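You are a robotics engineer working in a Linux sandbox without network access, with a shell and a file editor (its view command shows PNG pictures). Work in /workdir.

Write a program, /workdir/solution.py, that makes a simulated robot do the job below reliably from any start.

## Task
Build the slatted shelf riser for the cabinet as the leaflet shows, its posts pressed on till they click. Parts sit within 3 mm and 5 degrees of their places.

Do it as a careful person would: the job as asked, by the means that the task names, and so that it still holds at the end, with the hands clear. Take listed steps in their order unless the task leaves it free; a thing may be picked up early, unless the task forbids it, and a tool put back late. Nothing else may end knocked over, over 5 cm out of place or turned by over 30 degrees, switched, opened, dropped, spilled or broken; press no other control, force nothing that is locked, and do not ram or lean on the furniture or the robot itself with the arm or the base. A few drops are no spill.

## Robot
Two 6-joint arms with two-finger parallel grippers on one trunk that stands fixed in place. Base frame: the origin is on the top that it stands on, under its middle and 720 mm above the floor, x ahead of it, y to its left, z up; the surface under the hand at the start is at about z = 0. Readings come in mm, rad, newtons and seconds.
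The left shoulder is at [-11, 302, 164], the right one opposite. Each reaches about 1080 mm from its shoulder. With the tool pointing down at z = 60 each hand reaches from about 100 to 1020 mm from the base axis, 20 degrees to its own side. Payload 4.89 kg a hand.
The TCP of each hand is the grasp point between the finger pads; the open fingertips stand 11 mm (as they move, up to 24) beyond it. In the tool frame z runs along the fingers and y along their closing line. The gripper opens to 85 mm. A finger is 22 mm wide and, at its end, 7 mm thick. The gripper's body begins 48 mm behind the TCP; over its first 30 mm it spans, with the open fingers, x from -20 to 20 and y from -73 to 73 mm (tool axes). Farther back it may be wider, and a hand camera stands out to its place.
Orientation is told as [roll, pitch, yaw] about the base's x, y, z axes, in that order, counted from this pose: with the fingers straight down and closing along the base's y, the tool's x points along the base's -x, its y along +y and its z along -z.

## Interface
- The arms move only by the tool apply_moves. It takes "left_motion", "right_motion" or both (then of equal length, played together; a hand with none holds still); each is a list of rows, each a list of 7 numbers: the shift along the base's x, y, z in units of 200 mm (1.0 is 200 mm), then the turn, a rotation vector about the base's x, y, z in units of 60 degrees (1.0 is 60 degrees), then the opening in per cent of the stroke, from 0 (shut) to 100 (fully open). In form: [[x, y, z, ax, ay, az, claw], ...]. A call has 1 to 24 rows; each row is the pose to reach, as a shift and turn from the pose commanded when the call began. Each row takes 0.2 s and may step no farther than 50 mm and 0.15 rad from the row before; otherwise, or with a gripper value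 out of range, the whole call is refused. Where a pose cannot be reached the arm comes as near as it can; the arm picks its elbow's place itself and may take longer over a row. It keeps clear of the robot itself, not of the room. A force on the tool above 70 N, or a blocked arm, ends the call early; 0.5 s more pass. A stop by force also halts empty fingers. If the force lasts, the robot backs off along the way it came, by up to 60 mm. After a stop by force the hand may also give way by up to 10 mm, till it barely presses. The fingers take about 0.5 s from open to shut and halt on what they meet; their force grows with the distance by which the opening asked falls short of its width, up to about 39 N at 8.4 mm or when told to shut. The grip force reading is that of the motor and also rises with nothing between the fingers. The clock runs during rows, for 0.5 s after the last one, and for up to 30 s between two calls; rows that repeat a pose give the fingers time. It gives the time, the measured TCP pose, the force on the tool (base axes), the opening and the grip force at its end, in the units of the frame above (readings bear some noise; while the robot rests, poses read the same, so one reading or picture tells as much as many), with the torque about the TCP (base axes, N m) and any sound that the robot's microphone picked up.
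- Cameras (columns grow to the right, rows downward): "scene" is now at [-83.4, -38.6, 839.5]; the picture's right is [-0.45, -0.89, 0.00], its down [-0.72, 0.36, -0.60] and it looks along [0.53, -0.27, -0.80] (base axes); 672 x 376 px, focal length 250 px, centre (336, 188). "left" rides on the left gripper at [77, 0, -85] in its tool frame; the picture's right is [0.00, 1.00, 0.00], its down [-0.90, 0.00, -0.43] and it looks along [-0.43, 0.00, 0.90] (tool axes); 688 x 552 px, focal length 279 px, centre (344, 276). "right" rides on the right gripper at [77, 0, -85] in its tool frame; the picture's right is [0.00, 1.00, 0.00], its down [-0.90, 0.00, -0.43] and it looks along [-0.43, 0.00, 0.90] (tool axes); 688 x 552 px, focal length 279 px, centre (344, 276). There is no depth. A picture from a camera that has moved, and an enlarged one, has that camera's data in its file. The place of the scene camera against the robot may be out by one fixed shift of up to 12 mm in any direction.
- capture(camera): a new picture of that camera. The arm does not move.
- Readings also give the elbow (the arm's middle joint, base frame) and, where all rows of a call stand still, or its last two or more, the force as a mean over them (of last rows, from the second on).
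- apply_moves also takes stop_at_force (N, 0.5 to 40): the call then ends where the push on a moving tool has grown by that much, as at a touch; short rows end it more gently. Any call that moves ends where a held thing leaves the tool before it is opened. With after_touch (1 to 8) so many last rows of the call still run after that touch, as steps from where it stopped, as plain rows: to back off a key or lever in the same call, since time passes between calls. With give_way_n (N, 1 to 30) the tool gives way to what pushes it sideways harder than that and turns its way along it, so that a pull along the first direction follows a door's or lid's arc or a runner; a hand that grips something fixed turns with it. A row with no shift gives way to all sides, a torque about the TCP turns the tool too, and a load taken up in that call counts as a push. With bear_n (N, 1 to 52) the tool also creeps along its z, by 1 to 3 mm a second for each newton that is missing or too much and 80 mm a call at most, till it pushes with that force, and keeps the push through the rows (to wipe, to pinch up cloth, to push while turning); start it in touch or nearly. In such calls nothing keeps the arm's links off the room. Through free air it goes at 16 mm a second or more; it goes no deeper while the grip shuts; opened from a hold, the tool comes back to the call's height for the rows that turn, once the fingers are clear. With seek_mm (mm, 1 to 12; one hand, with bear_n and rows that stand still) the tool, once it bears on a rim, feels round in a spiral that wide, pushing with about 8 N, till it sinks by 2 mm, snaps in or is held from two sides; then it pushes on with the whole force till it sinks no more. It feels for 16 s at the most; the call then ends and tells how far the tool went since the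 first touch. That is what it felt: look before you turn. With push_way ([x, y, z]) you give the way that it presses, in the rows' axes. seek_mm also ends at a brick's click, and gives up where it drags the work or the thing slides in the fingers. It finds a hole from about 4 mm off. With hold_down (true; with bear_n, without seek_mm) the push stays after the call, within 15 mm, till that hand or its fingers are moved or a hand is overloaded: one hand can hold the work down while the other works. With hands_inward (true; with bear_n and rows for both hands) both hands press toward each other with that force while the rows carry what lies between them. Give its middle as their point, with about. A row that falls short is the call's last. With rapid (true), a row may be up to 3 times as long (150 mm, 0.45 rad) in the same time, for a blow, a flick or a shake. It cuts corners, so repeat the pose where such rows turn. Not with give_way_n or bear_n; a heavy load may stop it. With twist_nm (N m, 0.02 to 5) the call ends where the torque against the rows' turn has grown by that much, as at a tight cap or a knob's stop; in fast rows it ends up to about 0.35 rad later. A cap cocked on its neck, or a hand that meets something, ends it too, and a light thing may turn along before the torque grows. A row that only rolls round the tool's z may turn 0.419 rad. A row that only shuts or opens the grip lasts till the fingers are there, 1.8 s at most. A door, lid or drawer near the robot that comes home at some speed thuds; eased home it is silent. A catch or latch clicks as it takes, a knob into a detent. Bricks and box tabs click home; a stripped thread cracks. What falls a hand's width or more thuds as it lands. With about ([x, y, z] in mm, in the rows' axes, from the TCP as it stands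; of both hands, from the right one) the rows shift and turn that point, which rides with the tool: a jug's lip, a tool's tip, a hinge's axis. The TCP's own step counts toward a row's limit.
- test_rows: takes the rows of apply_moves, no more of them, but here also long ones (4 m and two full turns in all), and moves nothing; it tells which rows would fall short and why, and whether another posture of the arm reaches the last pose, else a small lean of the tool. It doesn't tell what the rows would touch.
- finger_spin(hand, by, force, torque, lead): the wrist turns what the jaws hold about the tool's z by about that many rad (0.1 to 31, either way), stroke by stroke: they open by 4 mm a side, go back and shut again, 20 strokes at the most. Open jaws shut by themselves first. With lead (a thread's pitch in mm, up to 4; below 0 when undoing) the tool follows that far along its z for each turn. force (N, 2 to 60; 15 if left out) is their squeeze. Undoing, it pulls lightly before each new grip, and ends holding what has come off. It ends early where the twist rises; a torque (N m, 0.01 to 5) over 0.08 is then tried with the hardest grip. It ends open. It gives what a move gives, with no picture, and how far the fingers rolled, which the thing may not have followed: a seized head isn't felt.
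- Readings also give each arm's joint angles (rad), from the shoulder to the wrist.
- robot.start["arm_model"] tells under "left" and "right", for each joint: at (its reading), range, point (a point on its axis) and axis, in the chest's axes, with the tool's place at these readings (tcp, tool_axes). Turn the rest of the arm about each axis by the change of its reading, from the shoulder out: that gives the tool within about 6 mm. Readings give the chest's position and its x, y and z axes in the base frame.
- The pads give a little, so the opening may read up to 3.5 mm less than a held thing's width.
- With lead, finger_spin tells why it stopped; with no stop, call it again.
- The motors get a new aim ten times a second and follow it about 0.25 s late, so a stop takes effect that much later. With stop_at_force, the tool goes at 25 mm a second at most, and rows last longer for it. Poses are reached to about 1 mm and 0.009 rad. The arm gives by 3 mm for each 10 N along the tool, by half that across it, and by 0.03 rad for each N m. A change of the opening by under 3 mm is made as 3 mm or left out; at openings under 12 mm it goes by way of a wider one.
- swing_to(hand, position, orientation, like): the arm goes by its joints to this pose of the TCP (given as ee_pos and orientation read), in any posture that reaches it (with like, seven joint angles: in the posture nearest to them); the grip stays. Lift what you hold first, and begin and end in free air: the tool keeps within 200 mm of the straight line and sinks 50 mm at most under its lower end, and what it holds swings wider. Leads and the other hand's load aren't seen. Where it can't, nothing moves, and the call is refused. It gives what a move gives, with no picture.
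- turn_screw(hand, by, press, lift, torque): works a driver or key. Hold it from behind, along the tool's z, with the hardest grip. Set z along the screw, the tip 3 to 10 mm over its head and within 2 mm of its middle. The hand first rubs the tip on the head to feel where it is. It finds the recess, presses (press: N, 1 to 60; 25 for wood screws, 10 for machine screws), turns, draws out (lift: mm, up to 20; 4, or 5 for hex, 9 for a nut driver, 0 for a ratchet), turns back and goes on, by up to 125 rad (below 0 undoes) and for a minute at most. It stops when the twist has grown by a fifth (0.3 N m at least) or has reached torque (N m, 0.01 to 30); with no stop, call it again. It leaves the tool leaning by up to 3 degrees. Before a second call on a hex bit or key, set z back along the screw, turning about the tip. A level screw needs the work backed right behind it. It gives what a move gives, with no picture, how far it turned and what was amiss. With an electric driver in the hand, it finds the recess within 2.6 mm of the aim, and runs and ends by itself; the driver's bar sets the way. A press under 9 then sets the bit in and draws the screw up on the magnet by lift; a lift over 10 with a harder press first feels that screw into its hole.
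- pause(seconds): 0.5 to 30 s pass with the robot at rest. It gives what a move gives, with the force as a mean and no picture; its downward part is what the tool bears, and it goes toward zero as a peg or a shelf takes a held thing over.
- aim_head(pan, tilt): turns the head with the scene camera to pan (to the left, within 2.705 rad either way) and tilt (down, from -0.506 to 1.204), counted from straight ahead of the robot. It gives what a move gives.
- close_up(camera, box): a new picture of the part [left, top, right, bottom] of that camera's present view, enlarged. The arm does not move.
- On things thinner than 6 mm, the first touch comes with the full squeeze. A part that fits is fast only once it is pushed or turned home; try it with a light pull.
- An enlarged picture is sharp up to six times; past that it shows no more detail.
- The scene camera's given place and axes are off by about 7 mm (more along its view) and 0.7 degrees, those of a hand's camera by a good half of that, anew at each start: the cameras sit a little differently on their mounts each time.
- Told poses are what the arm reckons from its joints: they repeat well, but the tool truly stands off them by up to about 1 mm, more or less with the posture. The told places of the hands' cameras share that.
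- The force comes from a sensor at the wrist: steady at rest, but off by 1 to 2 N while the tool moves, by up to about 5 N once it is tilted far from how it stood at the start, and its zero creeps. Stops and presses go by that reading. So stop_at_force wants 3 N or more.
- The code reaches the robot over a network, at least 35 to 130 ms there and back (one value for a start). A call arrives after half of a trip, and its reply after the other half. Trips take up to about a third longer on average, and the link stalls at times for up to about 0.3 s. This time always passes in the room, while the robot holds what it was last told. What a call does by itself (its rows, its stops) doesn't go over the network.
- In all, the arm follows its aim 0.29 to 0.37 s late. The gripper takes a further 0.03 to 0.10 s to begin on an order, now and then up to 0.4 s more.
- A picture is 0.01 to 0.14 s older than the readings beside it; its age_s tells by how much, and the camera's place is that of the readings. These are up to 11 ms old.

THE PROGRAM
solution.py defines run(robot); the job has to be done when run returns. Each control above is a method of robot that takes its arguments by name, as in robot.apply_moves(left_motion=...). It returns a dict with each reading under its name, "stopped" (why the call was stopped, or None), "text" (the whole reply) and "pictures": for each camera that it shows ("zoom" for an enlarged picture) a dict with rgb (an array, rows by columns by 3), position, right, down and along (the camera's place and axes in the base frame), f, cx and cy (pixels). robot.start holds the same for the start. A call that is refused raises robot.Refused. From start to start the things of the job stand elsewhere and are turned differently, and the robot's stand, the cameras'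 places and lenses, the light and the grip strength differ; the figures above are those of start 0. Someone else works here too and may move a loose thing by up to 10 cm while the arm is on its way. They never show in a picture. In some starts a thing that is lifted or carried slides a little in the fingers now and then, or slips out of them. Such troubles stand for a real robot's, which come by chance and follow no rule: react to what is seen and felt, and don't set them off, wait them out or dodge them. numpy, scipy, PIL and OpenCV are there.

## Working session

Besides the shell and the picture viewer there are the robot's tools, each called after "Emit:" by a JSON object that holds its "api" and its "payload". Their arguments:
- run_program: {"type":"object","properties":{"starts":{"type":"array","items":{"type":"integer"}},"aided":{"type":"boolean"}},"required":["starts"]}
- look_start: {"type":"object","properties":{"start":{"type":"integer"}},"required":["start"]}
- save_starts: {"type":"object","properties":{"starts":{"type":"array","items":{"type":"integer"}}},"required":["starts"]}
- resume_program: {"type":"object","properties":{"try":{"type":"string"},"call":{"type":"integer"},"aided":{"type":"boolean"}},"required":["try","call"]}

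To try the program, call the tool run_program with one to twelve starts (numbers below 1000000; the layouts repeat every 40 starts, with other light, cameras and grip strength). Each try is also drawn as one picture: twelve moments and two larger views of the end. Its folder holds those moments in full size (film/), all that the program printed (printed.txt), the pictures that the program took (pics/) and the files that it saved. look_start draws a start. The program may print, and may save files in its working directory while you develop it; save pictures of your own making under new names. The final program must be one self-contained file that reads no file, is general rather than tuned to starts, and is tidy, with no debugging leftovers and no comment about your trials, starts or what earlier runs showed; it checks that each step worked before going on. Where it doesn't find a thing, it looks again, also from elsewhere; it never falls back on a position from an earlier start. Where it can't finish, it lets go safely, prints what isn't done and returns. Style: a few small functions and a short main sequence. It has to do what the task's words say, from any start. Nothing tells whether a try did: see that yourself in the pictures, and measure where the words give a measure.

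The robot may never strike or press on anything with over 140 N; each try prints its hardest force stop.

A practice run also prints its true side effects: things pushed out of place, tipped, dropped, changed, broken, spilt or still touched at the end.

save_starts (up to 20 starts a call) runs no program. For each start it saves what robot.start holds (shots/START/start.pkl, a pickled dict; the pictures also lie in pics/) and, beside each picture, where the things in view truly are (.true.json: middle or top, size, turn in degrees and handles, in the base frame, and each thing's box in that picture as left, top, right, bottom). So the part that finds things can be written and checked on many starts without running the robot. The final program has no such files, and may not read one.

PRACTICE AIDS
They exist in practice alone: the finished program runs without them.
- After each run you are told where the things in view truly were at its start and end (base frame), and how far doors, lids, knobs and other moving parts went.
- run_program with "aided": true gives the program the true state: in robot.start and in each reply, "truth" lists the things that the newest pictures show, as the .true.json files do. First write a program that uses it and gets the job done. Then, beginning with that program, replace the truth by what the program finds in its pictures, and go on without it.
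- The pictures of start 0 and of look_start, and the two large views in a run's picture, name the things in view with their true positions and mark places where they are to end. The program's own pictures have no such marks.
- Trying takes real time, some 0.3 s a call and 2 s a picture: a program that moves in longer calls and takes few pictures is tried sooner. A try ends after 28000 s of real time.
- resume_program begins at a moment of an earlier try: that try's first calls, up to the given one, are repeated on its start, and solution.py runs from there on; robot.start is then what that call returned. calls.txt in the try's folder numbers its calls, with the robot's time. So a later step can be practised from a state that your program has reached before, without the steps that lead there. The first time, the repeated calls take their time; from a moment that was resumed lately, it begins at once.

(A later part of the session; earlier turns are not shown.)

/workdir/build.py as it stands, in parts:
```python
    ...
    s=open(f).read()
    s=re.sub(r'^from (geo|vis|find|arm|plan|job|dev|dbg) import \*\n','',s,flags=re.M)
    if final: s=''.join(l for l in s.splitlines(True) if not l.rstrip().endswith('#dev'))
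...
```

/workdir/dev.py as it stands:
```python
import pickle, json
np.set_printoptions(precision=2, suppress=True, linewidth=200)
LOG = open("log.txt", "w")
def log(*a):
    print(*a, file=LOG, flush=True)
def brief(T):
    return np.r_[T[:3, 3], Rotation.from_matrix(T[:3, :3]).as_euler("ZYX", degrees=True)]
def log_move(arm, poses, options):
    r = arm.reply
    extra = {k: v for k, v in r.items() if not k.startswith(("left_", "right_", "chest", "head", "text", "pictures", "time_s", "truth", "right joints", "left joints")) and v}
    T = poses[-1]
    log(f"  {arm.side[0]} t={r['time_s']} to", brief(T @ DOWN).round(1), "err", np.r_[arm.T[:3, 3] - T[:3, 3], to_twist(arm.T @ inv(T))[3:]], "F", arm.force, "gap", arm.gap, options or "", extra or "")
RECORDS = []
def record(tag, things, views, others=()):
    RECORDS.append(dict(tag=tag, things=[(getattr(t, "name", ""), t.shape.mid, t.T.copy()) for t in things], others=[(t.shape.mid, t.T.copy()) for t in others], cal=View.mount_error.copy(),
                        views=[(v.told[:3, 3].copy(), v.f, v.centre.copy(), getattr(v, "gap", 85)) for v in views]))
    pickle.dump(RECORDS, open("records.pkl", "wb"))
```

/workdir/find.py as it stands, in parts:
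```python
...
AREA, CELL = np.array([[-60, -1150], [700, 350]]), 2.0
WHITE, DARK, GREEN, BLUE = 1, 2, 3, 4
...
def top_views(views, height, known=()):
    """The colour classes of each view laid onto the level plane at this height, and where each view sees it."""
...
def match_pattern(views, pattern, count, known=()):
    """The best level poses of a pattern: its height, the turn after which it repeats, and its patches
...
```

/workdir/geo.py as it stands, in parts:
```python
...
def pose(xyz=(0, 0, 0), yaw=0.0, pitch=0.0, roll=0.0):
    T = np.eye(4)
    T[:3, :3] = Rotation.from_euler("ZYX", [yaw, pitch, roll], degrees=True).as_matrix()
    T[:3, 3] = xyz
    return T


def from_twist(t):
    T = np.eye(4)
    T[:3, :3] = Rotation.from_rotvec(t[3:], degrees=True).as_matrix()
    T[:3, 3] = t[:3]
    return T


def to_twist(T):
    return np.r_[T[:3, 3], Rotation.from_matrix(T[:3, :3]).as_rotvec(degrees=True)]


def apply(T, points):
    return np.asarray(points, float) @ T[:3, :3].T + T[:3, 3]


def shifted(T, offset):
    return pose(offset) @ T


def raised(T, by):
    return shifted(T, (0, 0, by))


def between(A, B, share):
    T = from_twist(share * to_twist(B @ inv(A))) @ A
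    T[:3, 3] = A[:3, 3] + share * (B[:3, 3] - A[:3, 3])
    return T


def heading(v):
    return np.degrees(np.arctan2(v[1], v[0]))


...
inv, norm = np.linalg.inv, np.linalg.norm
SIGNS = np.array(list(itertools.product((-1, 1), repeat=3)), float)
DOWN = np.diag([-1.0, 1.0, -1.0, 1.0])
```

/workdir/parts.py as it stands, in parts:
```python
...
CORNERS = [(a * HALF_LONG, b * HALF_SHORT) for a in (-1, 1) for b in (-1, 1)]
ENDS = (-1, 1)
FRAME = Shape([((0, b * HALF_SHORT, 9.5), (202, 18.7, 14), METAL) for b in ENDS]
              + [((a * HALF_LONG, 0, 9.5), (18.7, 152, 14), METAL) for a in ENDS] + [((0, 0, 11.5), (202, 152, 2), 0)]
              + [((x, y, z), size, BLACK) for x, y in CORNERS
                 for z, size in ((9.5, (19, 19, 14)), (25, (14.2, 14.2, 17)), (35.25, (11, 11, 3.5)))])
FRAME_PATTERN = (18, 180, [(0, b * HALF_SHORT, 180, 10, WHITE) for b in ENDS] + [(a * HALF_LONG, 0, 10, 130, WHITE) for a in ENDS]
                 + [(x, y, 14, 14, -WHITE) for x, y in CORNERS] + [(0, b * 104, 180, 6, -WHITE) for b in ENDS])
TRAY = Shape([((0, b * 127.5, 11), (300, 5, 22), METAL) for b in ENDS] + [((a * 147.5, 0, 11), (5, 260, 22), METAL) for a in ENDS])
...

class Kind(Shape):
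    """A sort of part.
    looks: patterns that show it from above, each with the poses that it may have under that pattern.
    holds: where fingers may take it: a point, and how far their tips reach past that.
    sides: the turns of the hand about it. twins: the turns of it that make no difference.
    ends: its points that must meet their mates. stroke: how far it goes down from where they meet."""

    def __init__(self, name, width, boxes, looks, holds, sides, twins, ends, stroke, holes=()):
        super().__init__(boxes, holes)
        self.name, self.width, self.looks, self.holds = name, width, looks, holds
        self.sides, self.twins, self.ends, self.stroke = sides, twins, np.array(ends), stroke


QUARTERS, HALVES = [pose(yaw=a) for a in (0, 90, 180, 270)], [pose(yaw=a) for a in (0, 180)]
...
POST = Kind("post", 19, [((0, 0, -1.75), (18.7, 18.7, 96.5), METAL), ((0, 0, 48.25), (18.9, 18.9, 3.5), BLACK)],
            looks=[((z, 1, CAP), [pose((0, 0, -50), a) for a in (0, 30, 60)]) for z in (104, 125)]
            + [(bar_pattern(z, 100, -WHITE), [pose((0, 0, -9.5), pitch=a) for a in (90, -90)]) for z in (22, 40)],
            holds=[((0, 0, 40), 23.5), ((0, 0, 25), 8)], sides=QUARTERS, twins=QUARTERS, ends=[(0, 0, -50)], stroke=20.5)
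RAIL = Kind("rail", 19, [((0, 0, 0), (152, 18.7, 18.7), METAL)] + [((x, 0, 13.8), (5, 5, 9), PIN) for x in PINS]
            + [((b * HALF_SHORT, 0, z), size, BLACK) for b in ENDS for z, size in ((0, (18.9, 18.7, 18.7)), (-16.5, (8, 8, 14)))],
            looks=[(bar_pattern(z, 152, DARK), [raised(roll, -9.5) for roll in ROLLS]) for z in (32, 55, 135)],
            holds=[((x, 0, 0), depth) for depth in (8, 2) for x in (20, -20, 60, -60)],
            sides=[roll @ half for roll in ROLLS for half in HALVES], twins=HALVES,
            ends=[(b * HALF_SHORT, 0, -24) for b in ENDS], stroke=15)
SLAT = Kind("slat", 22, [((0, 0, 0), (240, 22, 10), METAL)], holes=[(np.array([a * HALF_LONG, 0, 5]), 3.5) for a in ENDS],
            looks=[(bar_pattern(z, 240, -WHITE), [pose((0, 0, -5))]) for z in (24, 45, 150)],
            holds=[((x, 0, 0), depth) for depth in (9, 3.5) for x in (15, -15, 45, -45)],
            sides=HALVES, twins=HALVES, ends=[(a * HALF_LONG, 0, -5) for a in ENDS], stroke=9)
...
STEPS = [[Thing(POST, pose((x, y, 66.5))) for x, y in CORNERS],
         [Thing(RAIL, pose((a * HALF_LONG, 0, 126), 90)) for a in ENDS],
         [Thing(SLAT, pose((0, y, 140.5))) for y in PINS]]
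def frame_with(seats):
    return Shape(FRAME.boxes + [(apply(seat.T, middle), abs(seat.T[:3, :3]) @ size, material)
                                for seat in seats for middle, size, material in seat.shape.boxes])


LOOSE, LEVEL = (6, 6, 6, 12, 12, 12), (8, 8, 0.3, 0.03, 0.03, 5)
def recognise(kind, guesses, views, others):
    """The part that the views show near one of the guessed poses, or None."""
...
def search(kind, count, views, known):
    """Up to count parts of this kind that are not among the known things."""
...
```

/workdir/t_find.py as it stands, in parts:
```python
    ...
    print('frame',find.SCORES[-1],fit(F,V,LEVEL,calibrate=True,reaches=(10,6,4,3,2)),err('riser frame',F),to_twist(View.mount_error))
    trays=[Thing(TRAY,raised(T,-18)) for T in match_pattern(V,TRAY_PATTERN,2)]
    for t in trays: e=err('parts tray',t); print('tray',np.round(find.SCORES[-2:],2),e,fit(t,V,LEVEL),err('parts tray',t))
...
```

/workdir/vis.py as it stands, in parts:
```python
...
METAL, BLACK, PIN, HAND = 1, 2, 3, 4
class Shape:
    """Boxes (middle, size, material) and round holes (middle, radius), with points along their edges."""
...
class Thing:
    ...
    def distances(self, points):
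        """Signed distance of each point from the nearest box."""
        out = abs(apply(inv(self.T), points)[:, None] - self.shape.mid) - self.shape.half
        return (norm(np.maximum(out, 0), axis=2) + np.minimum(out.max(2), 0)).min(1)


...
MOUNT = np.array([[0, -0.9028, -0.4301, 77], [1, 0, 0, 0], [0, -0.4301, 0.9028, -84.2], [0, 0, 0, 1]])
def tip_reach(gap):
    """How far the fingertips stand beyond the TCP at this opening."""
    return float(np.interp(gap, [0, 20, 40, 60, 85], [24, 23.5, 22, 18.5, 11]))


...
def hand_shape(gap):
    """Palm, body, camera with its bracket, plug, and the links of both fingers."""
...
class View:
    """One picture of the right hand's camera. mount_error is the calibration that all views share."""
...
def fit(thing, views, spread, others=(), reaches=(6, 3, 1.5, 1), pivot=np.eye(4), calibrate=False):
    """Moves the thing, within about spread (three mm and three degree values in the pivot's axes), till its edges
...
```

View /tmp/m.png

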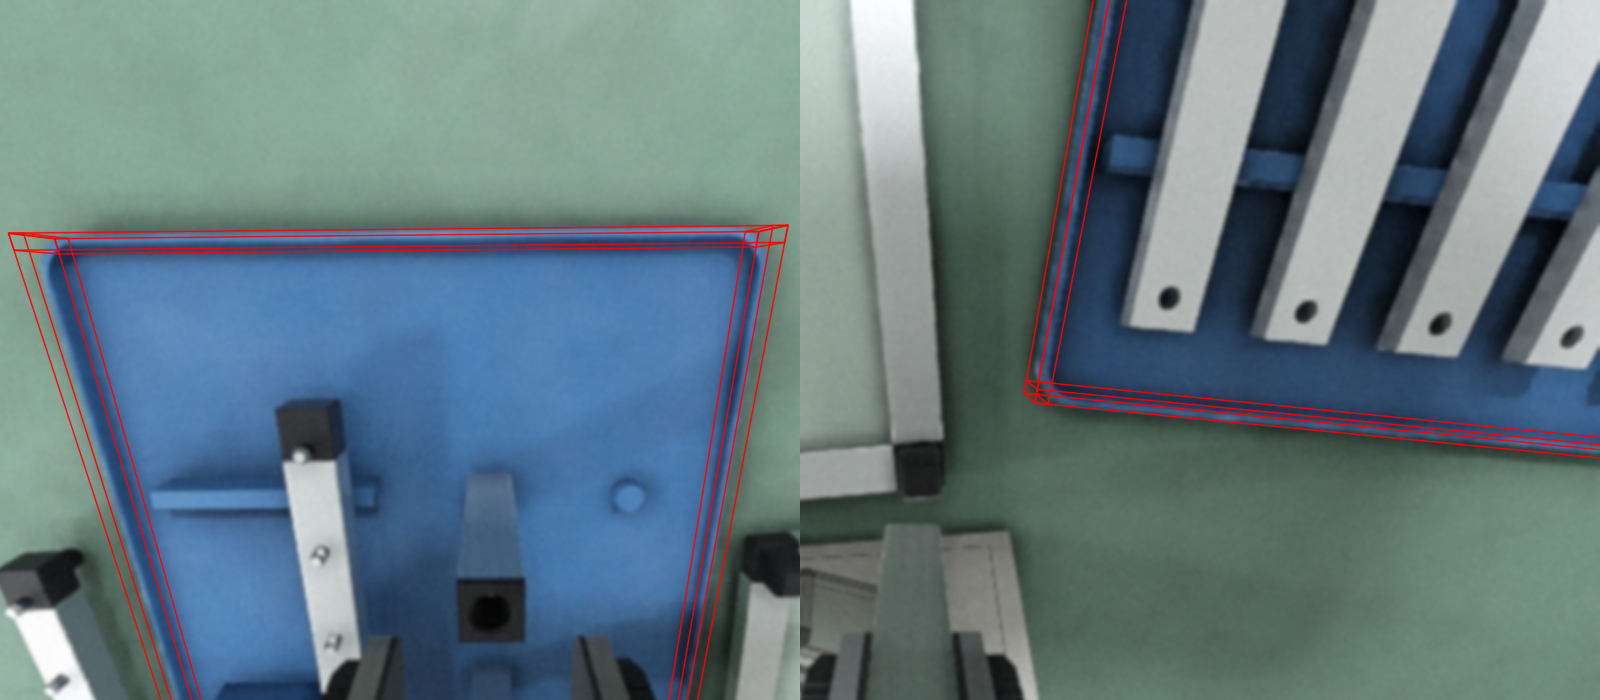

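```bash
cd /workdir; python3 - <<'E'
s=open('parts.py').read()
a=s.index('TRAY = '); b=s.index('class Kind')
s=s[:a]+'''TRAY = Shape([((0, b * 128, 6), (300, 4, 12), PIN) for b in ENDS] + [((a * 148, 0, 6), (4, 260, 12), PIN) for a in ENDS])
TRAY_PATTERN = (12, 180, [(0, b * y, 260, 6, colour) for b in ENDS for y, colour in ((124, BLUE), (136, -BLUE))]
                + [(a * x, 0, 6, 220, colour) for a in ENDS for x, colour in ((144, BLUE), (156, -BLUE))])


'''+s[b:]
open('parts.py','w').write(s)
E
sed -i 's/raised(T,-18)/raised(T,-12)/' t_find.py; python3 t_find.py | grep -v "^    \|^corner\|^slat\|^side"
cat > arm.py <<'E'
from parts import *

# ---------------------------------------------------------------- moving an arm

TRAVEL_HEIGHT = 245
IMAGE, FOCAL = np.array([688, 552]), 279


class Failed(Exception):
    """A step did not work."""


class Arm:
    def __init__(self, robot, side):
        self.robot, self.side, self.opening, self.bias = robot, side, 85.0, np.zeros(3)
        self.base = np.array([*robot.start["arm_model"][side]["point"][0][:2], 0])
        self.read(robot.start)

    def read(self, reply):
        get = lambda name: np.array(reply[f"{self.side}_{name}"])
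        self.T = pose(get("ee_pos") + self.bias, *np.degrees(get("orientation"))[::-1]) @ DOWN
        self.gap, self.force = float(get("finger_gap")), get("contact_force")
        self.clicked = "click" in reply["text"]
        self.reply = reply  #dev

    def radius(self, point):
        return norm((point - self.base)[..., :2], axis=-1)

    def motion(self, origin, poses):
        turns = [to_twist(T @ inv(origin))[3:] / 60 for T in poses]
        rows = [[*(T[:3, 3] - origin[:3, 3]) / 200, *turn, self.opening / 0.85] for T, turn in zip(poses, turns)]
        return {f"{self.side}_motion": np.round(rows, 6).tolist()}

    def move(self, *poses, step=35, **options):
        """Goes through the poses, step mm a row at most. False if something stopped it."""
        path = [self.T]
        for T in poses:
            start = path[-1]
            n = int(max(norm(T[:3, 3] - start[:3, 3]) / step, norm(to_twist(T @ inv(start))[3:]) / 7)) + 1
            path += [between(start, T, (k + 1) / n) for k in range(n)]
        path += [path[-1]] * 2
        for k in range(0, len(path) - 1, 24):
            reply = self.robot.apply_moves(**self.motion(path[k], path[k + 1:k + 25]), **options)
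            self.read(reply)
            if reply["stopped"]:
                break
        log_move(self, poses, options)  #dev
        return not reply["stopped"]

    def go(self, *poses, **options):
        if not self.move(*poses, **options) or norm(self.T[:3, 3] - poses[-1][:3, 3]) > 12:
            raise Failed("the hand did not get where it was sent")

    def set_fingers(self, opening):
        self.opening = opening
        self.move(self.T, self.T)

    def route(self, start, goal):
        """Up, round the arm's base without unwinding the wrist the wrong way, and down."""
        ends = []
        for T in (start, goal):
            bearing = heading(T[:3, 3] - self.base)
            turn = to_twist(inv(pose(yaw=bearing - 25) @ DOWN) @ T)[3:]
            ends.append(np.r_[bearing, self.radius(T[:3, 3]), max(T[2, 3], TRAVEL_HEIGHT), turn])
        count = 2 + int(max(abs(ends[1][0] - ends[0][0]) / 20, norm(ends[1][3:] - ends[0][3:]) / 45))
        return [pose(self.base, bearing) @ pose((r, 0, z), -25) @ DOWN @ from_twist(np.r_[0, 0, 0, turn])
                for bearing, r, z, *turn in np.linspace(*ends, count)] + [goal]

    def travel(self, goal):
        self.go(*self.route(self.T, goal))

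    def reaches(self, poses):
        try:
            return "short" not in self.robot.test_rows(**self.motion(self.T, poses))["text"]
        except self.robot.Refused:
            log("REFUSED", __import__("sys").exc_info()[1])  #dev
            return False

    def housings(self, T):
        """Middles of the two wrist housings, the forearm's end and the shoulder housing when the tool is at T."""
        wrist = apply(T, (0, 0, -242))
        pan = heading(wrist - self.base) - np.degrees(np.arcsin(127 / max(self.radius(wrist), 127)))
        side = pose(yaw=pan)[:3, 1]
        link = np.cross(T[:3, 2], side)
        upper = wrist - 100 * link / (norm(link) + 1e-9)
        return np.array([wrist, upper, upper - 127 * side, self.base + 165 * side + (0, 0, 163)])

    def look(self, at=None, zoom=1):
        if at is None:
            picture = self.robot.capture(camera=self.side)["pictures"][self.side]
        else:
            local = apply(inv(self.T @ MOUNT @ View.mount_error), at)
            size = (IMAGE / zoom).astype(int)
            corner = np.clip(IMAGE / 2 + FOCAL * local[:2] / local[2] - size / 2, 0, IMAGE - size).astype(int)
            picture = self.robot.close_up(camera=self.side, box=[*corner.tolist(), *(corner + size).tolist()])["pictures"]["zoom"]
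        view = View(picture, self.gap)
        self.bias += 0.3 * (view.tool[:3, 3] - self.T[:3, 3])
        self.T = view.tool
        return view
E
cat > plan.py <<'E'
from arm import *

# ---------------------------------------------------------------- planning grips

BACK_OFF = pose((0, 0, -55))


def clearance(arm, T, gap, things):
    """The least distance from the hand and the arm's housings to the bench and the things, with the tool at T."""
    hand, housings = Thing(hand_shape(round(gap)), T), arm.housings(T)
    points = apply(T, hand.shape.points)
    room = min(points[:, 2].min() + 4, housings[:, 2].min() - 55)
    for thing in things:
        room = min(room, thing.distances(housings).min() - 55)
        if thing.distances([apply(T, (0, 0, -80))])[0] < 150:
            room = min(room, thing.distances(points).min(), hand.distances(apply(thing.T, thing.shape.points)).min())
    return room


def grips(kind):
    """Each way to hold a part: how awkward it is, the tool's pose on the part, and the opening to come with."""
    for (rank, (point, depth)), side, tilt, play in itertools.product(
            enumerate(kind.holds), kind.sides, (0, 15, -15, 30, -30, 45, -45), (15, 7)):
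        back = tip_reach(kind.width) - (depth - 11 * abs(np.sin(np.radians(tilt)))) / np.cos(np.radians(tilt))
        grip = pose(point) @ side @ DOWN @ pose(pitch=tilt) @ pose((0, 0, -back))
        yield rank // 2 + abs(tilt) / 10 + (play < 15), grip, kind.width + play


def plan_transfer(arm, part, seat, things):
    """The handiest grip, opening and pose of the seated part that are free and in reach at both ends."""
    kind, options = part.shape, []
    for (cost, grip, opening), twin in itertools.product(grips(kind), kind.twins):
        pick, put = part.T @ grip, seat @ twin @ grip
        if pick[2, 2] < -0.6 and put[2, 2] < 0.1 and min(arm.radius(arm.housings(T)[0]) for T in (pick, put)) > 185:
            cost += 0.5 * pick[0, 0] + 0.7 * put[0, 0] + 4 * pick[2, 2] - 0.3 * (grip[:3, 0] @ grip[:3, 3] < 0)
            options.append((cost, grip, opening, seat @ twin))
    options.sort(key=lambda option: option[0])
    for margin in (3, 0.5, -2):
        for option in list(options):
            _, grip, opening, target = option
            pick, put = part.T @ grip, target @ grip
            checks = ((pick, opening, [part]), (put, kind.width + 8, []), (pick @ BACK_OFF, opening, []), (put @ BACK_OFF, opening, []))
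            if all(clearance(arm, T, gap, things + more) >= margin for T, gap, more in checks):
                path = arm.route(arm.T, pick @ BACK_OFF) + [pick] + arm.route(pick, raised(put, -5)) + [put @ BACK_OFF]
                if arm.reaches(path):
                    log("plan", kind.name, margin, round(_, 1), "grip", brief(grip @ DOWN).round(), opening, "pick", brief(pick @ DOWN).round(), "put", brief(put @ DOWN).round())  #dev
                    return grip, opening, target
                options = [other for other in options if other[1] is not grip or other[3] is not target]
    raise Failed(f"no free grip on the {kind.name}")


# ---------------------------------------------------------------- planning room for the work


def free_space(views, frame):
    """A function that gives the distance from points on the bench to the nearest thing other than the frame."""
    cells = lambda points: (points[..., :2] - AREA[0]) / CELL
    free = (top_views(views, 0)[0][..., GREEN - 1] > 0.6).any(0).astype(np.uint8)
    cv2.fillConvexPoly(free, cv2.convexHull(cells(apply(frame.T, SIGNS * (126, 101, 0))).round().astype(np.int32)), 1)
    free = cv2.morphologyEx(free, cv2.MORPH_CLOSE, np.ones((7, 7), np.uint8))
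    distance = CELL * (ndimage.distance_transform_edt(free) - ndimage.distance_transform_edt(1 - free))
    cv2.imwrite("free.png", np.clip(distance * 4 + 100, 0, 255).astype(np.uint8)[::-1])  #dev
    return lambda points: ndimage.map_coordinates(distance, np.moveaxis(cells(points), -1, 0)[::-1], order=1)


def leaflet_beyond(frame, free):
    """The leaflet's stand, as a slab that leans back from the first thing beyond the frame."""
    ahead = frame.place + np.outer(np.arange(100, 340), (1, 0, 0))
    front = ahead[np.argmax(np.r_[free(ahead[:-1]) < 0, True])]
    across = np.outer(np.arange(0, 400), (0, 1, 0))
    right, left = (np.argmax(np.r_[free(front + (25, 0, 0) + side * across) > 0, True]) for side in ENDS)
    return Thing(Shape([((40, (left - right) / 2, 141), (80, left + right + 20, 282), PIN)]), pose((*front[:2], 0), pitch=20))


def next_slide(arm, frame, free):
    """The next pose on the frame's way to where the arm has room to build on it; None once it is there."""
    turns, xs, ys = np.arange(-110, 111, 5.0), np.arange(-60, 161, 4.0), np.arange(-80, 81, 4.0)
    shifts = np.dstack([*np.meshgrid(xs, ys, indexing="ij"), np.zeros((len(xs), len(ys)))])
    outline = np.array([(x, y, 0) for x in np.linspace(-120, 120, 7) for y in np.linspace(-95, 95, 5) if abs(x) == 120 or abs(y) == 95])
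    placed = lambda points: np.array([apply(frame.T @ pose(yaw=turn), points)[:, None, None] + shifts for turn in turns])
    margin = free(placed(outline)).min(1)
    radius = arm.radius(placed([(x, y, 0) for x, y in CORNERS + [(0, b * 100) for b in ENDS]])).min(1)
    here = tuple(np.argmin(abs(axis)) for axis in (turns, xs, ys))
    regions = ndimage.label(margin >= min(margin[here], -6))[0]
    effort = 0.04 * norm(shifts, axis=2) + 0.3 * abs(turns)[:, None, None]
    merit = np.where(regions == regions[here], np.minimum(radius, 235) + 1.5 * np.minimum(margin, 10) - effort, -np.inf)
    goal = np.unravel_index(merit.argmax(), merit.shape)
    log("slide: radius", radius[here].round(), "margin", margin[here].round(), "->", radius[goal].round(), margin[goal].round(), turns[goal[0]], shifts[goal[1:]])  #dev
    if merit[goal] < merit[here] + 5:
        return None
    if abs(turns[goal[0]]) > 30:
        turn = here[0] + 5 * int(np.sign(turns[goal[0]]))
        merit = np.minimum(margin[turn], 10) - 0.03 * norm(shifts, axis=2)
        goal = (turn, *np.unravel_index(merit.argmax(), merit.shape))
    return shifted(frame.T @ pose(yaw=turns[goal[0]]), shifts[goal[1:]])


def plan_slide(arm, frame, goal, things):
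    """The tool's poses when it leads the frame to the goal by the spigot that has farthest to go."""
    way = lambda grip: [between(frame.T, goal, share) @ grip for share in np.linspace(0, 1, 5)]
    ways = [way(pose((x, y, 43)) @ turn @ DOWN) for x, y in CORNERS for turn in QUARTERS]
    ways.sort(key=lambda w: 10 * w[2][0, 0] - norm(w[-1][:3, 3] - w[0][:3, 3]) - 0.1 * arm.radius(w[-1][:3, 3]))
    for poses in ways:
        if min(clearance(arm, T, 32, things) for T in poses) > 3 and arm.reaches(arm.route(arm.T, poses[0]) + poses):
            return poses
    raise Failed("no free spigot to slide the frame by")
E
cat > job.py <<'E'
from plan import *

# ---------------------------------------------------------------- keeping track of the bench

SURVEY = [(340, -850), (340, -640), (340, -430), (340, -200)]
WIDER_SURVEY = [(200, -900), (460, -760), (460, -450), (440, -150), (300, 20), (200, -60)]


class Bench:
    def __init__(self, arm):
        self.arm, self.frame, self.fixed, self.loose, self.built = arm, None, [], [], []

    def things(self, without=None):
        return [thing for thing in (self.frame, *self.fixed, *self.loose) if thing is not without]

    def missing(self, kind):
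        return sum(seat.shape is kind and seat not in self.built for step in STEPS for seat in step)

    def views_from(self, poses):
        views = []
        for T in poses:
            if self.arm.reaches(self.arm.route(self.arm.T, T)):
                self.arm.travel(T)
                views.append(self.arm.look())
        if not views:
            raise Failed("no place to look from")
        return views

    def overview(self, spots):
        spots = sorted(spots, key=lambda spot: spot[1], reverse=bool(self.arm.T[1, 3] > -520))
        return self.views_from([pose((x, y, 320), pitch=8) @ DOWN for x, y in spots])

    def views_over(self, place, height=180, turns=((0, -50), (0, 50))):
        """Pictures from above a place, each with its turn of the hand and its shift to the side."""
        spot = place + (25, 0, 0) - self.arm.base
        spot = self.arm.base + spot * max(1, 270 / norm(spot[:2]))
        z = max(place[2] + height, TRAVEL_HEIGHT)
        poses = [pose((spot[0], spot[1] + side, z), yaw) @ DOWN for yaw, side in turns]
        return self.views_from(sorted(poses, key=lambda T: norm(T[:3, 3] - self.arm.T[:3, 3])))

    def find_frame(self, views, **options):
        """Fits the frame, with what is built on it, first where it was and then wherever the views show its bars."""
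        shape, last = frame_with(self.built), self.frame
        for T in itertools.chain([last.T] if last else [], frame_guesses(views, last)):
            frame = Thing(shape, T)
            share = fit(frame, views, LEVEL, self.loose, (8, 5, 3, 1.5, 1), **options)
            log("frame", round(share, 2), brief(frame.T))  #dev
            if share > 0.55:
                self.frame = frame
                return
        raise Failed("the frame is not in sight")

    def find_parts(self, views, near=None):
        """Measures the loose parts again (those near a place, if given) and looks for the ones not accounted for."""
        for part in [p for p in self.loose if near is None or norm(p.place - near) < 1]:
            self.loose.remove(part)
            self.loose += filter(None, [recognise(part.shape, [part.T], views, self.things())])
        for kind in (POST, SLAT, RAIL):
            self.loose += search(kind, self.missing(kind) - len(self.parts(kind)), views, self.things())
        log("loose", *[f"{p.shape.name}{brief(p.T).round().astype(int).tolist()}{p.note}" for p in self.loose if near is None or p is self.loose[-1]])  #dev

    def parts(self, kind):
        return [part for part in self.loose if part.shape is kind]

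    def survey(self, spots):
        views = self.overview(spots)
        self.find_frame(views)
        self.loose = []
        self.find_parts(views)


def frame_guesses(views, last):
    for T in match_pattern(views, FRAME_PATTERN, 2):
        turns = HALVES if last is None else sorted(HALVES, key=lambda turn: -(T @ turn)[:3, 0] @ last.T[:3, 0])
        yield raised(T, -T[2, 3]) @ turns[0]


# ---------------------------------------------------------------- getting ready


def park(arm):
    arm.go(raised(arm.T, 350 - arm.T[2, 3]), pose(arm.base + (360, -120, 350)) @ DOWN)


def get_to_know(bench):
    """Finds everything, and calibrates the hand's camera on the frame. Gives the map of the free bench top."""
    views = bench.overview(SURVEY)
    try:
        bench.find_frame(views, calibrate=True)
    except Failed:
        views += bench.overview(WIDER_SURVEY)
        bench.find_frame(views, calibrate=True)
    turned = bench.views_over(bench.frame.place, turns=((90, 0), (0, 0), (-90, 0)))
    bench.find_frame(turned, calibrate=True)
    bench.find_frame(turned, calibrate=True)
    log("mount", to_twist(View.mount_error))  #dev
    free = free_space(views + turned, bench.frame)
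    bench.fixed = [leaflet_beyond(bench.frame, free)] + [Thing(TRAY, raised(T, -12)) for T in match_pattern(views, TRAY_PATTERN, 2)]
    log("fixed", [brief(t.T).round() for t in bench.fixed], bench.fixed[0].shape.half)  #dev
    bench.find_parts(views)
    return free


def make_room(bench, free):
    """Slides the frame out of the sweep of the arm's shoulder."""
    arm = bench.arm
    for _ in range(10):
        goal = next_slide(arm, bench.frame, free)
        if goal is None:
            return
        poses = plan_slide(arm, bench.frame, goal, bench.things(without=bench.frame))
        arm.opening = 32
        arm.travel(poses[0] @ BACK_OFF)
        still_there = fit(Thing(FRAME, bench.frame.T), [arm.look()], (1, 1, 1, 0.1, 0.1, 0.3), bench.loose, (3, 1.5)) > 0.5
        if still_there and arm.move(poses[0], step=10, stop_at_force=6):
            arm.set_fingers(0)
            arm.move(*poses[1:], step=5, stop_at_force=20)
            bench.frame.T = arm.T @ inv(poses[0]) @ bench.frame.T
            bench.frame.T = pose((*bench.frame.place[:2], 0), heading(bench.frame.T[:3, 0]))
            arm.set_fingers(32)
        bench.find_frame(bench.views_over(bench.frame.place))


# ---------------------------------------------------------------- putting one part in its place


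def choose(bench, seat):
    """A loose part for the seat, measured from close by, with the plan to move it."""
    arm, kind = bench.arm, seat.shape
    for spots in (None, SURVEY, SURVEY + WIDER_SURVEY):
        if spots:
            bench.survey(spots)
        for place in sorted((part.place for part in bench.parts(kind)), key=lambda p: arm.radius(p) - 20 * p[2]):
            bench.find_parts(bench.views_over(place), near=place)
            for part in bench.parts(kind)[-1:]:
                try:
                    if norm(part.place - place) < 150:
                        return part, *plan_transfer(arm, part, bench.frame.T @ seat.T, bench.things(without=part))
                except Failed as trouble:
                    print(trouble)
    raise Failed(f"no {kind.name} to take")


def take(bench, part, grip, opening):
    """Grips the part and lifts it. Gives the tool's pose on it."""
    arm = bench.arm
    arm.opening = opening
    arm.travel(part.T @ grip @ BACK_OFF)
    before = part.T  #dev
    share = fit(part, [arm.look()], (3, 3, 0.2, 0.5, 0.2, 2), bench.things(without=part), (4, 2, 1), pivot=level_at(part, grip))
    log("take", round(share, 2), to_twist(inv(before) @ part.T))  #dev
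    if share < 0.4:
        raise Failed(f"the {part.shape.name} is no longer where it was")
    arm.go(part.T @ grip @ pose((0, 0, -42)))
    arm.move(part.T @ grip, step=8, stop_at_force=6)
    if norm(arm.T[:3, 3] - (part.T @ grip)[:3, 3]) > 5:
        raise Failed(f"something is in the fingers' way to the {part.shape.name}")
    arm.set_fingers(0)
    if abs(arm.gap - part.shape.width) > 3:
        raise Failed(f"the fingers did not shut on the {part.shape.name}")
    slide = (inv(part.T @ grip) @ arm.T)[:3, 3] * (1, 0, 1)
    return grip @ pose(slide)


def level_at(part, grip):
    """Level axes at the gripped point, told in the part's axes."""
    return inv(part.T) @ pose((part.T @ grip)[:3, 3], heading((part.T @ grip)[:3, 1]) - 90)


def measure_in_hand(bench, part, grip, views):
    """The tool's pose on the held part, which may have slid or swung between the pads."""
    arm, best = bench.arm, (0.0, grip)
    for spread, reaches in (((0.3, 0.4, 0.5, 0.3, 0.5, 0.3), (2, 1)), ((2, 0.4, 6, 0.3, 10, 0.3), (12, 8, 5, 3, 1.5, 1))):
        part.T = arm.T @ inv(grip)
        share = fit(part, views, spread, [bench.frame], reaches, pivot=grip)
        log("in hand", round(share, 2), to_twist(inv(arm.T) @ part.T @ grip))  #dev
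        if share > best[0] + 0.12:
            best = share, inv(part.T) @ arm.T
    if abs(arm.gap - part.shape.width) > 3 or best[0] < 0.3:
        raise Failed(f"the {part.shape.name} is not in the hand as it should be")
    part.T = arm.T @ inv(best[1])
    return best[1]


def off_seat(kind, T, target):
    """How far the part's ends are from their places, sideways and upward."""
    offsets = apply(T, kind.ends) - apply(target, kind.ends)
    return norm(offsets[:, :2], axis=1).max(), offsets[:, 2].max()


def line_up(bench, part, grip, seat):
    """Brings the held part right over its seat (given in the frame's axes). Gives the grip as it now is."""
    arm, kind = bench.arm, part.shape
    arm.travel(raised(bench.frame.T @ seat @ grip, kind.stroke + 16))
    nearest = min(apply(bench.frame.T @ seat, kind.ends), key=lambda end: norm(end - (arm.T @ MOUNT)[:3, 3]))
    views = [arm.look(), arm.look(nearest + (0, 0, kind.stroke + 8), 2.5)]
    grip = measure_in_hand(bench, part, grip, views)
    frame = Thing(bench.frame.shape, bench.frame.T)
    share = fit(frame, views, (2, 2, 0.3, 0.03, 0.03, 0.3), [part, *bench.loose], (4, 2, 1))
    log("frame near", round(share, 2), to_twist(frame.T @ inv(bench.frame.T))[3:], (frame.T @ seat - bench.frame.T @ seat)[:3, 3])  #dev
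    if share < 0.45:
        bench.find_frame(bench.views_over(bench.frame.place))
        raise Failed("the frame has moved")
    bench.frame = frame
    goal = raised(frame.T @ seat, kind.stroke + 4)
    for _ in range(4):
        arm.go(raised(goal, 4) @ pose(yaw=1.5) @ grip)
        arm.go(goal @ grip)
        log("lined up", np.round(off_seat(kind, arm.T @ inv(grip), goal), 2))  #dev
        if off_seat(kind, arm.T @ inv(grip), goal)[0] < 0.6:
            break
    return grip


def lower(arm, part, grip, target):
    """Lowers the part till it meets something. Gives how high above its seat it then is."""
    height = lambda: off_seat(part.shape, arm.T @ inv(grip), target)[1]
    arm.move(raised(arm.T, -height() - 3), step=2, stop_at_force=6)
    log("lowered", np.round(off_seat(part.shape, arm.T @ inv(grip), target), 2))  #dev
    return height()


def press(arm, limit):
    """Pushes straight down, harder step by step, till it clicks or the force reaches the limit; then eases off."""
    clicked = arm.clicked
    for _ in range(16):
        if clicked or arm.force[2] > limit:
            break
        arm.move(raised(arm.T, -2), step=1)
        clicked = arm.clicked
    arm.move(raised(arm.T, 0.3 * max(arm.force[2], 0)), step=3)
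    return clicked


def insert(bench, part, grip, seat):
    """Puts the held part on its seat and lets go. Tells whether it clicked."""
    arm, kind = bench.arm, part.shape
    for _ in range(4):
        grip = line_up(bench, part, grip, seat)
        if lower(arm, part, grip, bench.frame.T @ seat) < kind.stroke - 5:
            clicked = press(arm, 30 if kind is POST else 8)
            log("pressed", clicked, np.round(off_seat(part.shape, arm.T @ inv(grip), bench.frame.T @ seat), 2))  #dev
            arm.set_fingers(kind.width + 8)
            arm.go(arm.T @ BACK_OFF, step=15)
            return clicked
        arm.go(raised(arm.T, 20))
    raise Failed(f"the {kind.name} does not go onto its seat")


def confirm(bench, seat):
    views = bench.views_over((bench.frame.T @ seat.T)[:3, 3], height=130)
    bench.find_frame(views)
    part = Thing(seat.shape, bench.frame.T @ seat.T)
    share = fit(part, views, (3, 3, 3, 3, 3, 3), bench.things(), (4, 2, 1))
    sideways, upward = off_seat(seat.shape, part.T, bench.frame.T @ seat.T)
    log("confirm", round(share, 2), round(sideways, 1), round(upward, 1), to_twist(inv(bench.frame.T @ seat.T) @ part.T))  #dev
    if share < 0.5 or sideways > 2.5 or upward > 2.5:
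        raise Failed(f"the {seat.shape.name} does not sit in its place")
    bench.built.append(seat)
    bench.frame.shape = frame_with(bench.built)


def fill(bench, seat):
    arm = bench.arm
    part, grip, opening, target = choose(bench, seat)
    grip = take(bench, part, grip, opening)
    bench.loose.remove(part)
    arm.go(raised(arm.T, 25), step=8)
    insert(bench, part, grip, inv(bench.frame.T) @ target)
    confirm(bench, seat)


def run(robot):
    park(Arm(robot, "left"))
    bench = Bench(Arm(robot, "right"))
    make_room(bench, get_to_know(bench))
    for step in STEPS:
        spot = lambda seat: (bench.frame.T @ seat.T)[:3, 3]
        for seat in sorted(step, key=lambda seat: 0.3 * spot(seat)[1] - spot(seat)[0]):
            log("=====", seat.shape.name, spot(seat))  #dev
            fill(bench, seat)
    bench.arm.travel(pose((340, -700, 320)) @ DOWN)
E
sed -i 's/(geo|vis|find|arm|plan|job|dev|dbg)/(geo|vis|find|parts|arm|plan|job|dev|dbg)/' build.py
cat > mk.sh <<'E'
cd /workdir; python3 build.py geo.py vis.py find.py parts.py dev.py arm.py plan.py job.py $@ && python3 -m py_compile solution.py
E
python3 - <<'E'
s=open('/workdir/dev.py').read()
s=s.replace('''    T = poses[-1]
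''','''    T = poses[-1]
    extra = {k[:30]: str(v)[:110] for k, v in extra.items()}
''').replace('''"err", np.r_[arm.T[:3, 3] - T[:3, 3], to_twist(arm.T @ inv(T))[3:]]''','''"e", np.r_[arm.T[:3, 3] - T[:3, 3], to_twist(arm.T @ inv(T))[3:]].round(1)''')
s=s.replace('''    print(*a, file=LOG, flush=True)''','''    print(re.sub(r"(?<=\\S) +", " ", " ".join(map(str, a))).replace("[ ", "[").replace(" ]", "]"), file=LOG, flush=True)''').replace("import pickle, json","import pickle, json, re")
open('/workdir/dev.py','w').write(s)
E
sh mk.sh
```

```text
== 2 [array([ 351., -828.,  310.,   -0.,   -0.,    0.]), array([ 350., -479.,  310.,   -0.,   -0.,   -0.]), array([ 350., -189.,  310.,   -0.,   -0.,   -0.])]
frame 0.8112263 0.82578125 (array([ -0.4,  -2.3, -19. ]), 0) [-0.13  2.29 -4.75  0.31  0.03  0.23]
tray [0.57 0.34] (array([ 0., -2., -7.]), 0) 0.4876712328767123 (array([ 1.7, -0.5, -7.4]), 0)
tray [0.57 0.34] (array([ -2.,  -2., -11.]), 0) 0.411214953271028 (array([  1.5,  -3.5, -11.4]), 0)
== 7 
frame 0.6100528 0.7674641148325358 (array([  1.7,  -1. , -19. ]), 0) [-0.45 -0.32  0.74 -0.06  0.35  0.03]
== 16 
frame 0.8456531 0.8042414355628059 (array([ -7.7,  -2.5, -19. ]), 0) [-0.42 -0.91  4.76  0.56 -0.17  0.46]
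tray [0.58 0.44] (array([-9., -2., -7.]), 0) 0.4043062200956938 (array([-6.7, -2.9, -7. ]), 0)
tray [0.58 0.44] (array([ -7.,  -1., -11.]), 0) 0.4691358024691358 (array([ -4.8,  -0.4, -11.8]), 0)
== 18 
frame 0.9508949 0.8384679433805162 (array([  2.1,  -3.3, -19. ]), 0) [-0.19  0.1   0.85  0.27  0.03  0.09]
tray [0.32 0.27] (array([  7.,  -2., -11.]), 0) 0.46706586826347307 (array([  3.1,  -2.1, -11.1]), 0)
tray [0.32 0.27] (array([ 6., -5., -7.]), 0) 0.42996742671009774 (array([ 3.6, -2.7, -7.2]), 0)
```

Emit:
{"api": "run_program", "payload": {"starts": [15]}}

```text
start 15: the program ran to its end; ended at 614 s after 418 calls; force stops 0; side effects: none; picture: runs/012_start15/film.png
truly, at the start (base frame, mm): riser frame middle [340.0, -450.0, 19.0], turned -90.0 degrees; side rail middle [340.0, -765.0, 29.0], turned -90.0 degrees; side rail middle [405.0, -891.0, 22.0], turned 92.0 degrees; slat middle [323.0, -59.0, 19.0], turned -6.0 degrees; slat middle [319.0, -106.0, 19.0], turned -6.0 degrees; slat middle [314.0, -153.0, 19.0], turned -6.0 degrees; slat middle [309.0, -200.0, 19.0], turned -6.0 degrees; slat middle [305.0, -247.0, 19.0], turned -6.0 degrees; corner post middle [290.0, -640.0, 54.0], turned -90.0 degrees; corner post middle [290.0, -700.0, 54.0], turned -90.0 degrees; corner post middle [390.0, -640.0, 54.0], turned -90.0 degrees; corner post middle [390.0, -700.0, 54.0], turned -90.0 degrees; parts tray middle [314.0, -153.0, 7.0], turned -96.0 degrees; leaflet middle [616.0, -505.0, 133.0], turned -86.0 degrees; parts tray middle [340.0, -730.0, 11.0], turned -90.0 degrees; yellow t-shirt middle [182.0, 150.0, 22.0], its own corners (two of the hem, then the upper outer ends) [[131.0, 127.0, 3.0], [186.0, 156.0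, 2.0], [214.0, 88.0, 1.0], [138.0, 265.0, 1.0]], the middle of its top edge [227.0, 185.0, 2.0], 22% lying open
truly, at the end (base frame, mm): riser frame middle [385.0, -466.0, 19.0], turned -88.0 degrees; side rail middle [389.0, -576.0, 124.0], turned -89.0 degrees; side rail middle [382.0, -355.0, 124.0], turned 92.0 degrees; slat middle [306.0, -467.0, 141.0], turned -88.0 degrees; slat middle [346.0, -466.0, 141.0], turned -88.0 degrees; slat middle [386.0, -465.0, 141.0], turned -88.0 degrees; slat middle [425.0, -464.0, 141.0], turned -88.0 degrees; slat middle [465.0, -463.0, 141.0], turned -88.0 degrees; corner post middle [474.0, -574.0, 67.0], turned -88.0 degrees; corner post middle [467.0, -353.0, 67.0], turned -88.0 degrees; corner post middle [303.0, -579.0, 67.0], turned -88.0 degrees; corner post middle [297.0, -358.0, 67.0], turned -88.0 degrees; parts tray middle [340.0, -730.0, 11.0], turned -90.0 degrees; leaflet middle [616.0, -505.0, 133.0], turned -86.0 degrees; yellow t-shirt middle [182.0, 150.0, 22.0], its own corners (two of the hem, then the upper outer ends) [[131.0, 127.0, 3.0], [186.0, 156.0, 2.0], [214.0, 88.0, 1.0], [138.0, 265.0, 1.0]], the middle of its top edge [227.0, 185.0, 2.0], 22% lying open
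```

View /workdir/runs/012_start15/film.png

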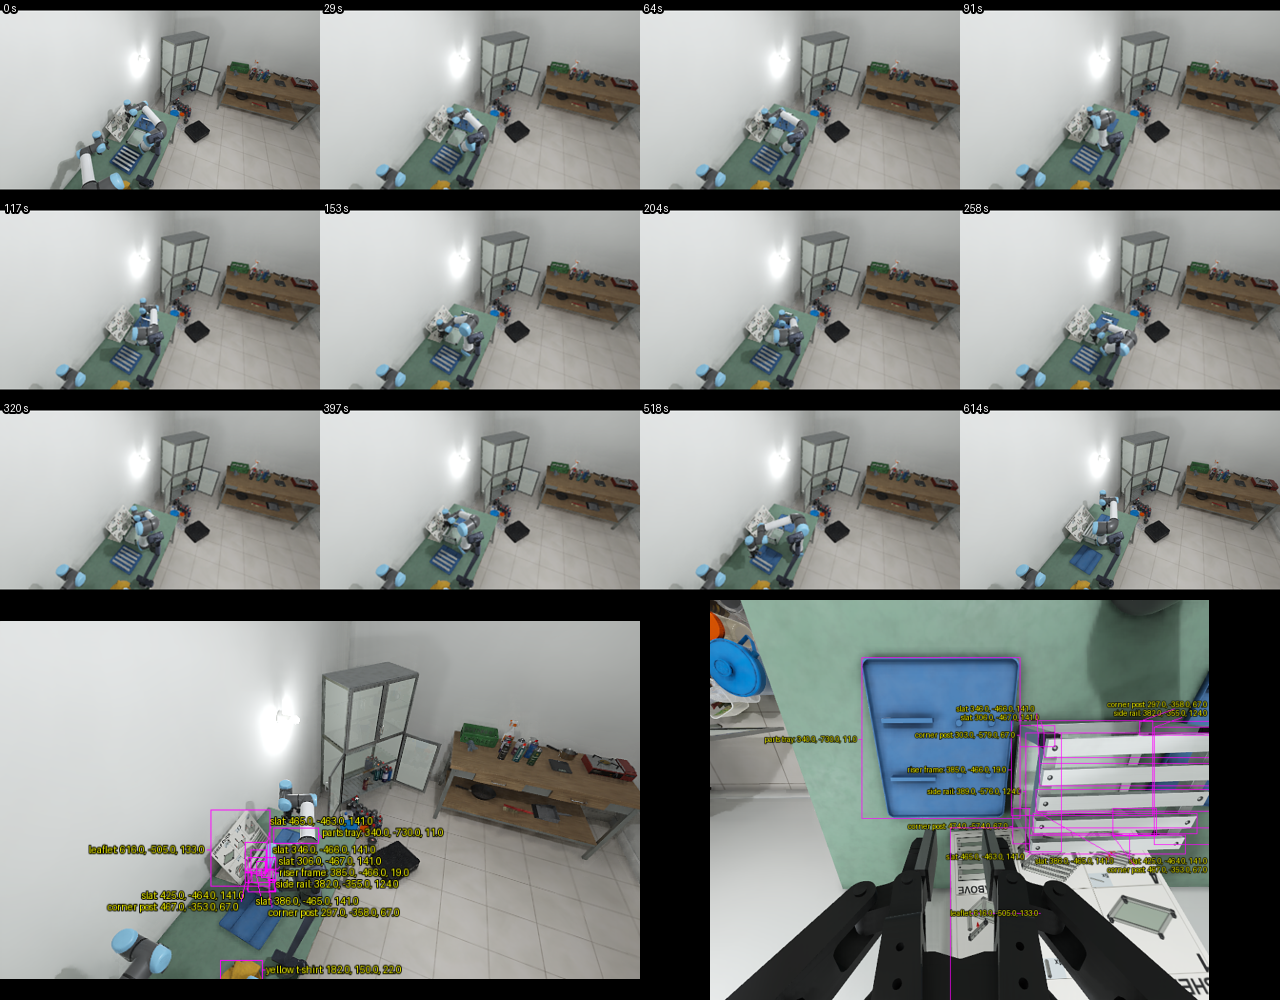

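```bash
cd /workdir; grep -v "^  [rl] " runs/012_start15/log.txt | cut -c1-170 | awk 'NR<=62 || NR>=108 && NR<=125'; grep -n "click" runs/012_start15/log.txt | cut -c1-250
```

```text
frame 0.78 [344.19 -450.95 -0. 89.95 -0.01 0.]
frame 0.82 [339.22 -449.73 -0. 90.12 -0.01 0.]
frame 0.82 [339.22 -449.73 -0.01 90.12 -0.02 0.01]
mount [0.32 -3.45 -3.05 0.11 0.04 0.03]
fixed [array([517., -450., 0., 0., 20., 0.]), array([340., -728., 0., 0., 0., 0.]), array([312., -156., 0., 174., 0., 0.])] [[40. 221.5 141.]]
loose post[389, -638, 53, 0, 0, 1](0.64, 0.75) post[290, -640, 53, 85, 1, -1](0.74, 0.75) post[389, -698, 53, 88, -1, 0](0.66, 0.68) post[289, -699, 53, -2, 0, 0](0.68, 0
slide: radius 182.0 margin 32.0 -> 235.0 20.0 0.0 [52. -12. 0.]
frame 0.81 [384.84 -464.83 -0.15 91.86 0.01 0.]
slide: radius 230.0 margin 16.0 -> 238.0 16.0 0.0 [8. 0. 0.]
===== post [473.88 -572.49 66.36]
loose post[290, -639, 53, 90, 0, 0](0.73, 1.0)
plan post 3 -5.2 grip [0. 0. 40. -90. 0. 0.] 34 pick [290. -639. 93. -0. 0. 0.] put [474. -572. 106. 2. 0. -0.]
take 0.73 [-0.03 -0.37 -0.01 -0.03 0.03 0.79]
in hand 0.83 [0.07 0.25 0.21 -0.03 0.2 0.03]
in hand 0.87 [-0.46 0.26 0.87 -0.04 0.39 0.03]
frame near 0.86 [-0.01 0.01 -0.08] [0.16 0.26 -0.64]
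lined up [0.41 -0.53]
lowered [0.38 1.07]
pressed False [0.63 -0.13]
frame 0.7 [384.87 -465.37 -0.33 91.63 0.02 0.02]
confirm 0.85 1.0 0.2 [0.87 -0.17 0.22 0.45 -0.09 -0.26]
===== post [467.2 -352.45 66.11]
loose post[290, -699, 52, 0, 0, 0](0.83, 1.0)
plan post 3 -5.2 grip [0. 0. 40. 0. 0. 0.] 34 pick [290. -699. 92. -0. 0. 0.] put [467. -352. 106. 2. 0. -0.]
take 0.9 [0.59 0.13 -0.01 -0.06 -0.03 0.5]
in hand 0.96 [-0.05 0.28 -0.12 -0.16 0.42 0.02]
in hand 0.92 [-0.67 0.3 0.62 -0.15 0.65 0.02]
frame near 0.83 [-0.01 0. 0.14] [0.57 0.4 0.32]
lined up [0.65 -0.2]
lined up [0.25 -0.1]
lowered [0.13 0.2]
pressed False [0.6 -1.2]
frame 0.71 [385.32 -465.28 0.4 91.78 0.05 0.04]
confirm 0.88 0.5 -0.4 [-0.14 0.1 -0.38 0.38 0.05 -0.53]
===== post [303.35 -578.33 67.04]
loose post[389, -639, 53, 0, 0, 0](0.83, 1.0)
plan post 3 -5.2 grip [0. 0. 40. 0. 0. 0.] 34 pick [390. -639. 93. 0. 0. 0.] put [303. -578. 107. 2. 0. -0.]
take 0.9 [0.55 0.24 -0.03 -0.06 -0.05 0.35]
in hand 1.0 [-0.11 0.24 0.09 -0.05 -0.19 0.02]
in hand 0.95 [-1.32 0.28 1.55 -0.02 0.23 0.02]
frame near 0.82 [-0.03 0.01 -0.08] [-0.4 1.07 -1.77]
lined up [0.8 0.14]
lined up [0.9 0.84]
lined up [0.75 -0.06]
lined up [0.45 0.34]
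lowered [0.17 1.34]
pressed False [0.15 -0.06]
frame 0.74 [383.85 -465.03 -1.1 91.77 0.09 0.05]
confirm 0.83 0.7 -0.2 [0.37 -0.84 -0.17 0.21 0.04 -0.93]
===== post [295.04 -357.11 65.31]
loose post[389, -699, 53, 90, 0, 0](0.77, 1.0)
plan post 3 -5.2 grip [0. 0. 40. -90. 0. 0.] 34 pick [390. -699. 93. 0. 0. 0.] put [295. -357. 105. 2. 0. -0.]
take 0.91 [-0.01 -0.25 -0.02 0.01 0.14 0.4]
in hand 0.82 [-0.12 0.49 -0.05 -0.29 0.07 0.05]
in hand 0.84 [-2.7 0.34 3.04 -0.33 0.98 0.04]
frame near 0.9 [-0.01 -0. 0.14] [1.72 0.18 -0.12]
lined up [0.71 0.12]
lined up [1.33 -0.47]
lined up [0.42 0.02]
lowered [0.47 2.02]
pressed False [0.56 0.12]
frame 0.7 [385.14 -465. -0.97 91.91 0.1 0.06]
in hand 0.94 [-0. 0.37 0.55 -0.06 -0.38 0.14]
frame near 0.78 [0.06 0.01 0.08] [0.15 0.14 -0.24]
lined up [0.99 0.18]
lined up [0.84 -0.32]
lined up [0.68 0.06]
lined up [0.94 -0.44]
lowered [0.74 0.03]
pressed False [0.76 -0.22]
frame 0.63 [384.74 -465.55 -0.46 91.78 0.05 0.18]
confirm 0.81 0.6 -0.1 [0.48 -0.13 -0.08 -1.98 0.01 -0.02]
===== slat [385.17 -465.42 140.04]
loose slat[314, -153, 18, 175, 0, 0](0.94, 0.0)
plan slat 3 -2.8 grip [-15. 0. 20. 180. 0. 0.] 37 pick [329. -155. 38. -5. 0. -0.] put [386. -480. 160. -88. -0. -0.]
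take 1.0 [-0.86 -0.35 0. -0. -0.03 0.01]
in hand 0.92 [0. 0.37 0.22 -0.06 -0.19 -0.07]
in hand 0.94 [-0. 0.38 0.81 -0.06 -0.05 -0.08]
frame near 0.79 [0.04 0.01 -0.03] [0.01 0.2 -0.4]
lined up [1.07 0.97]
```

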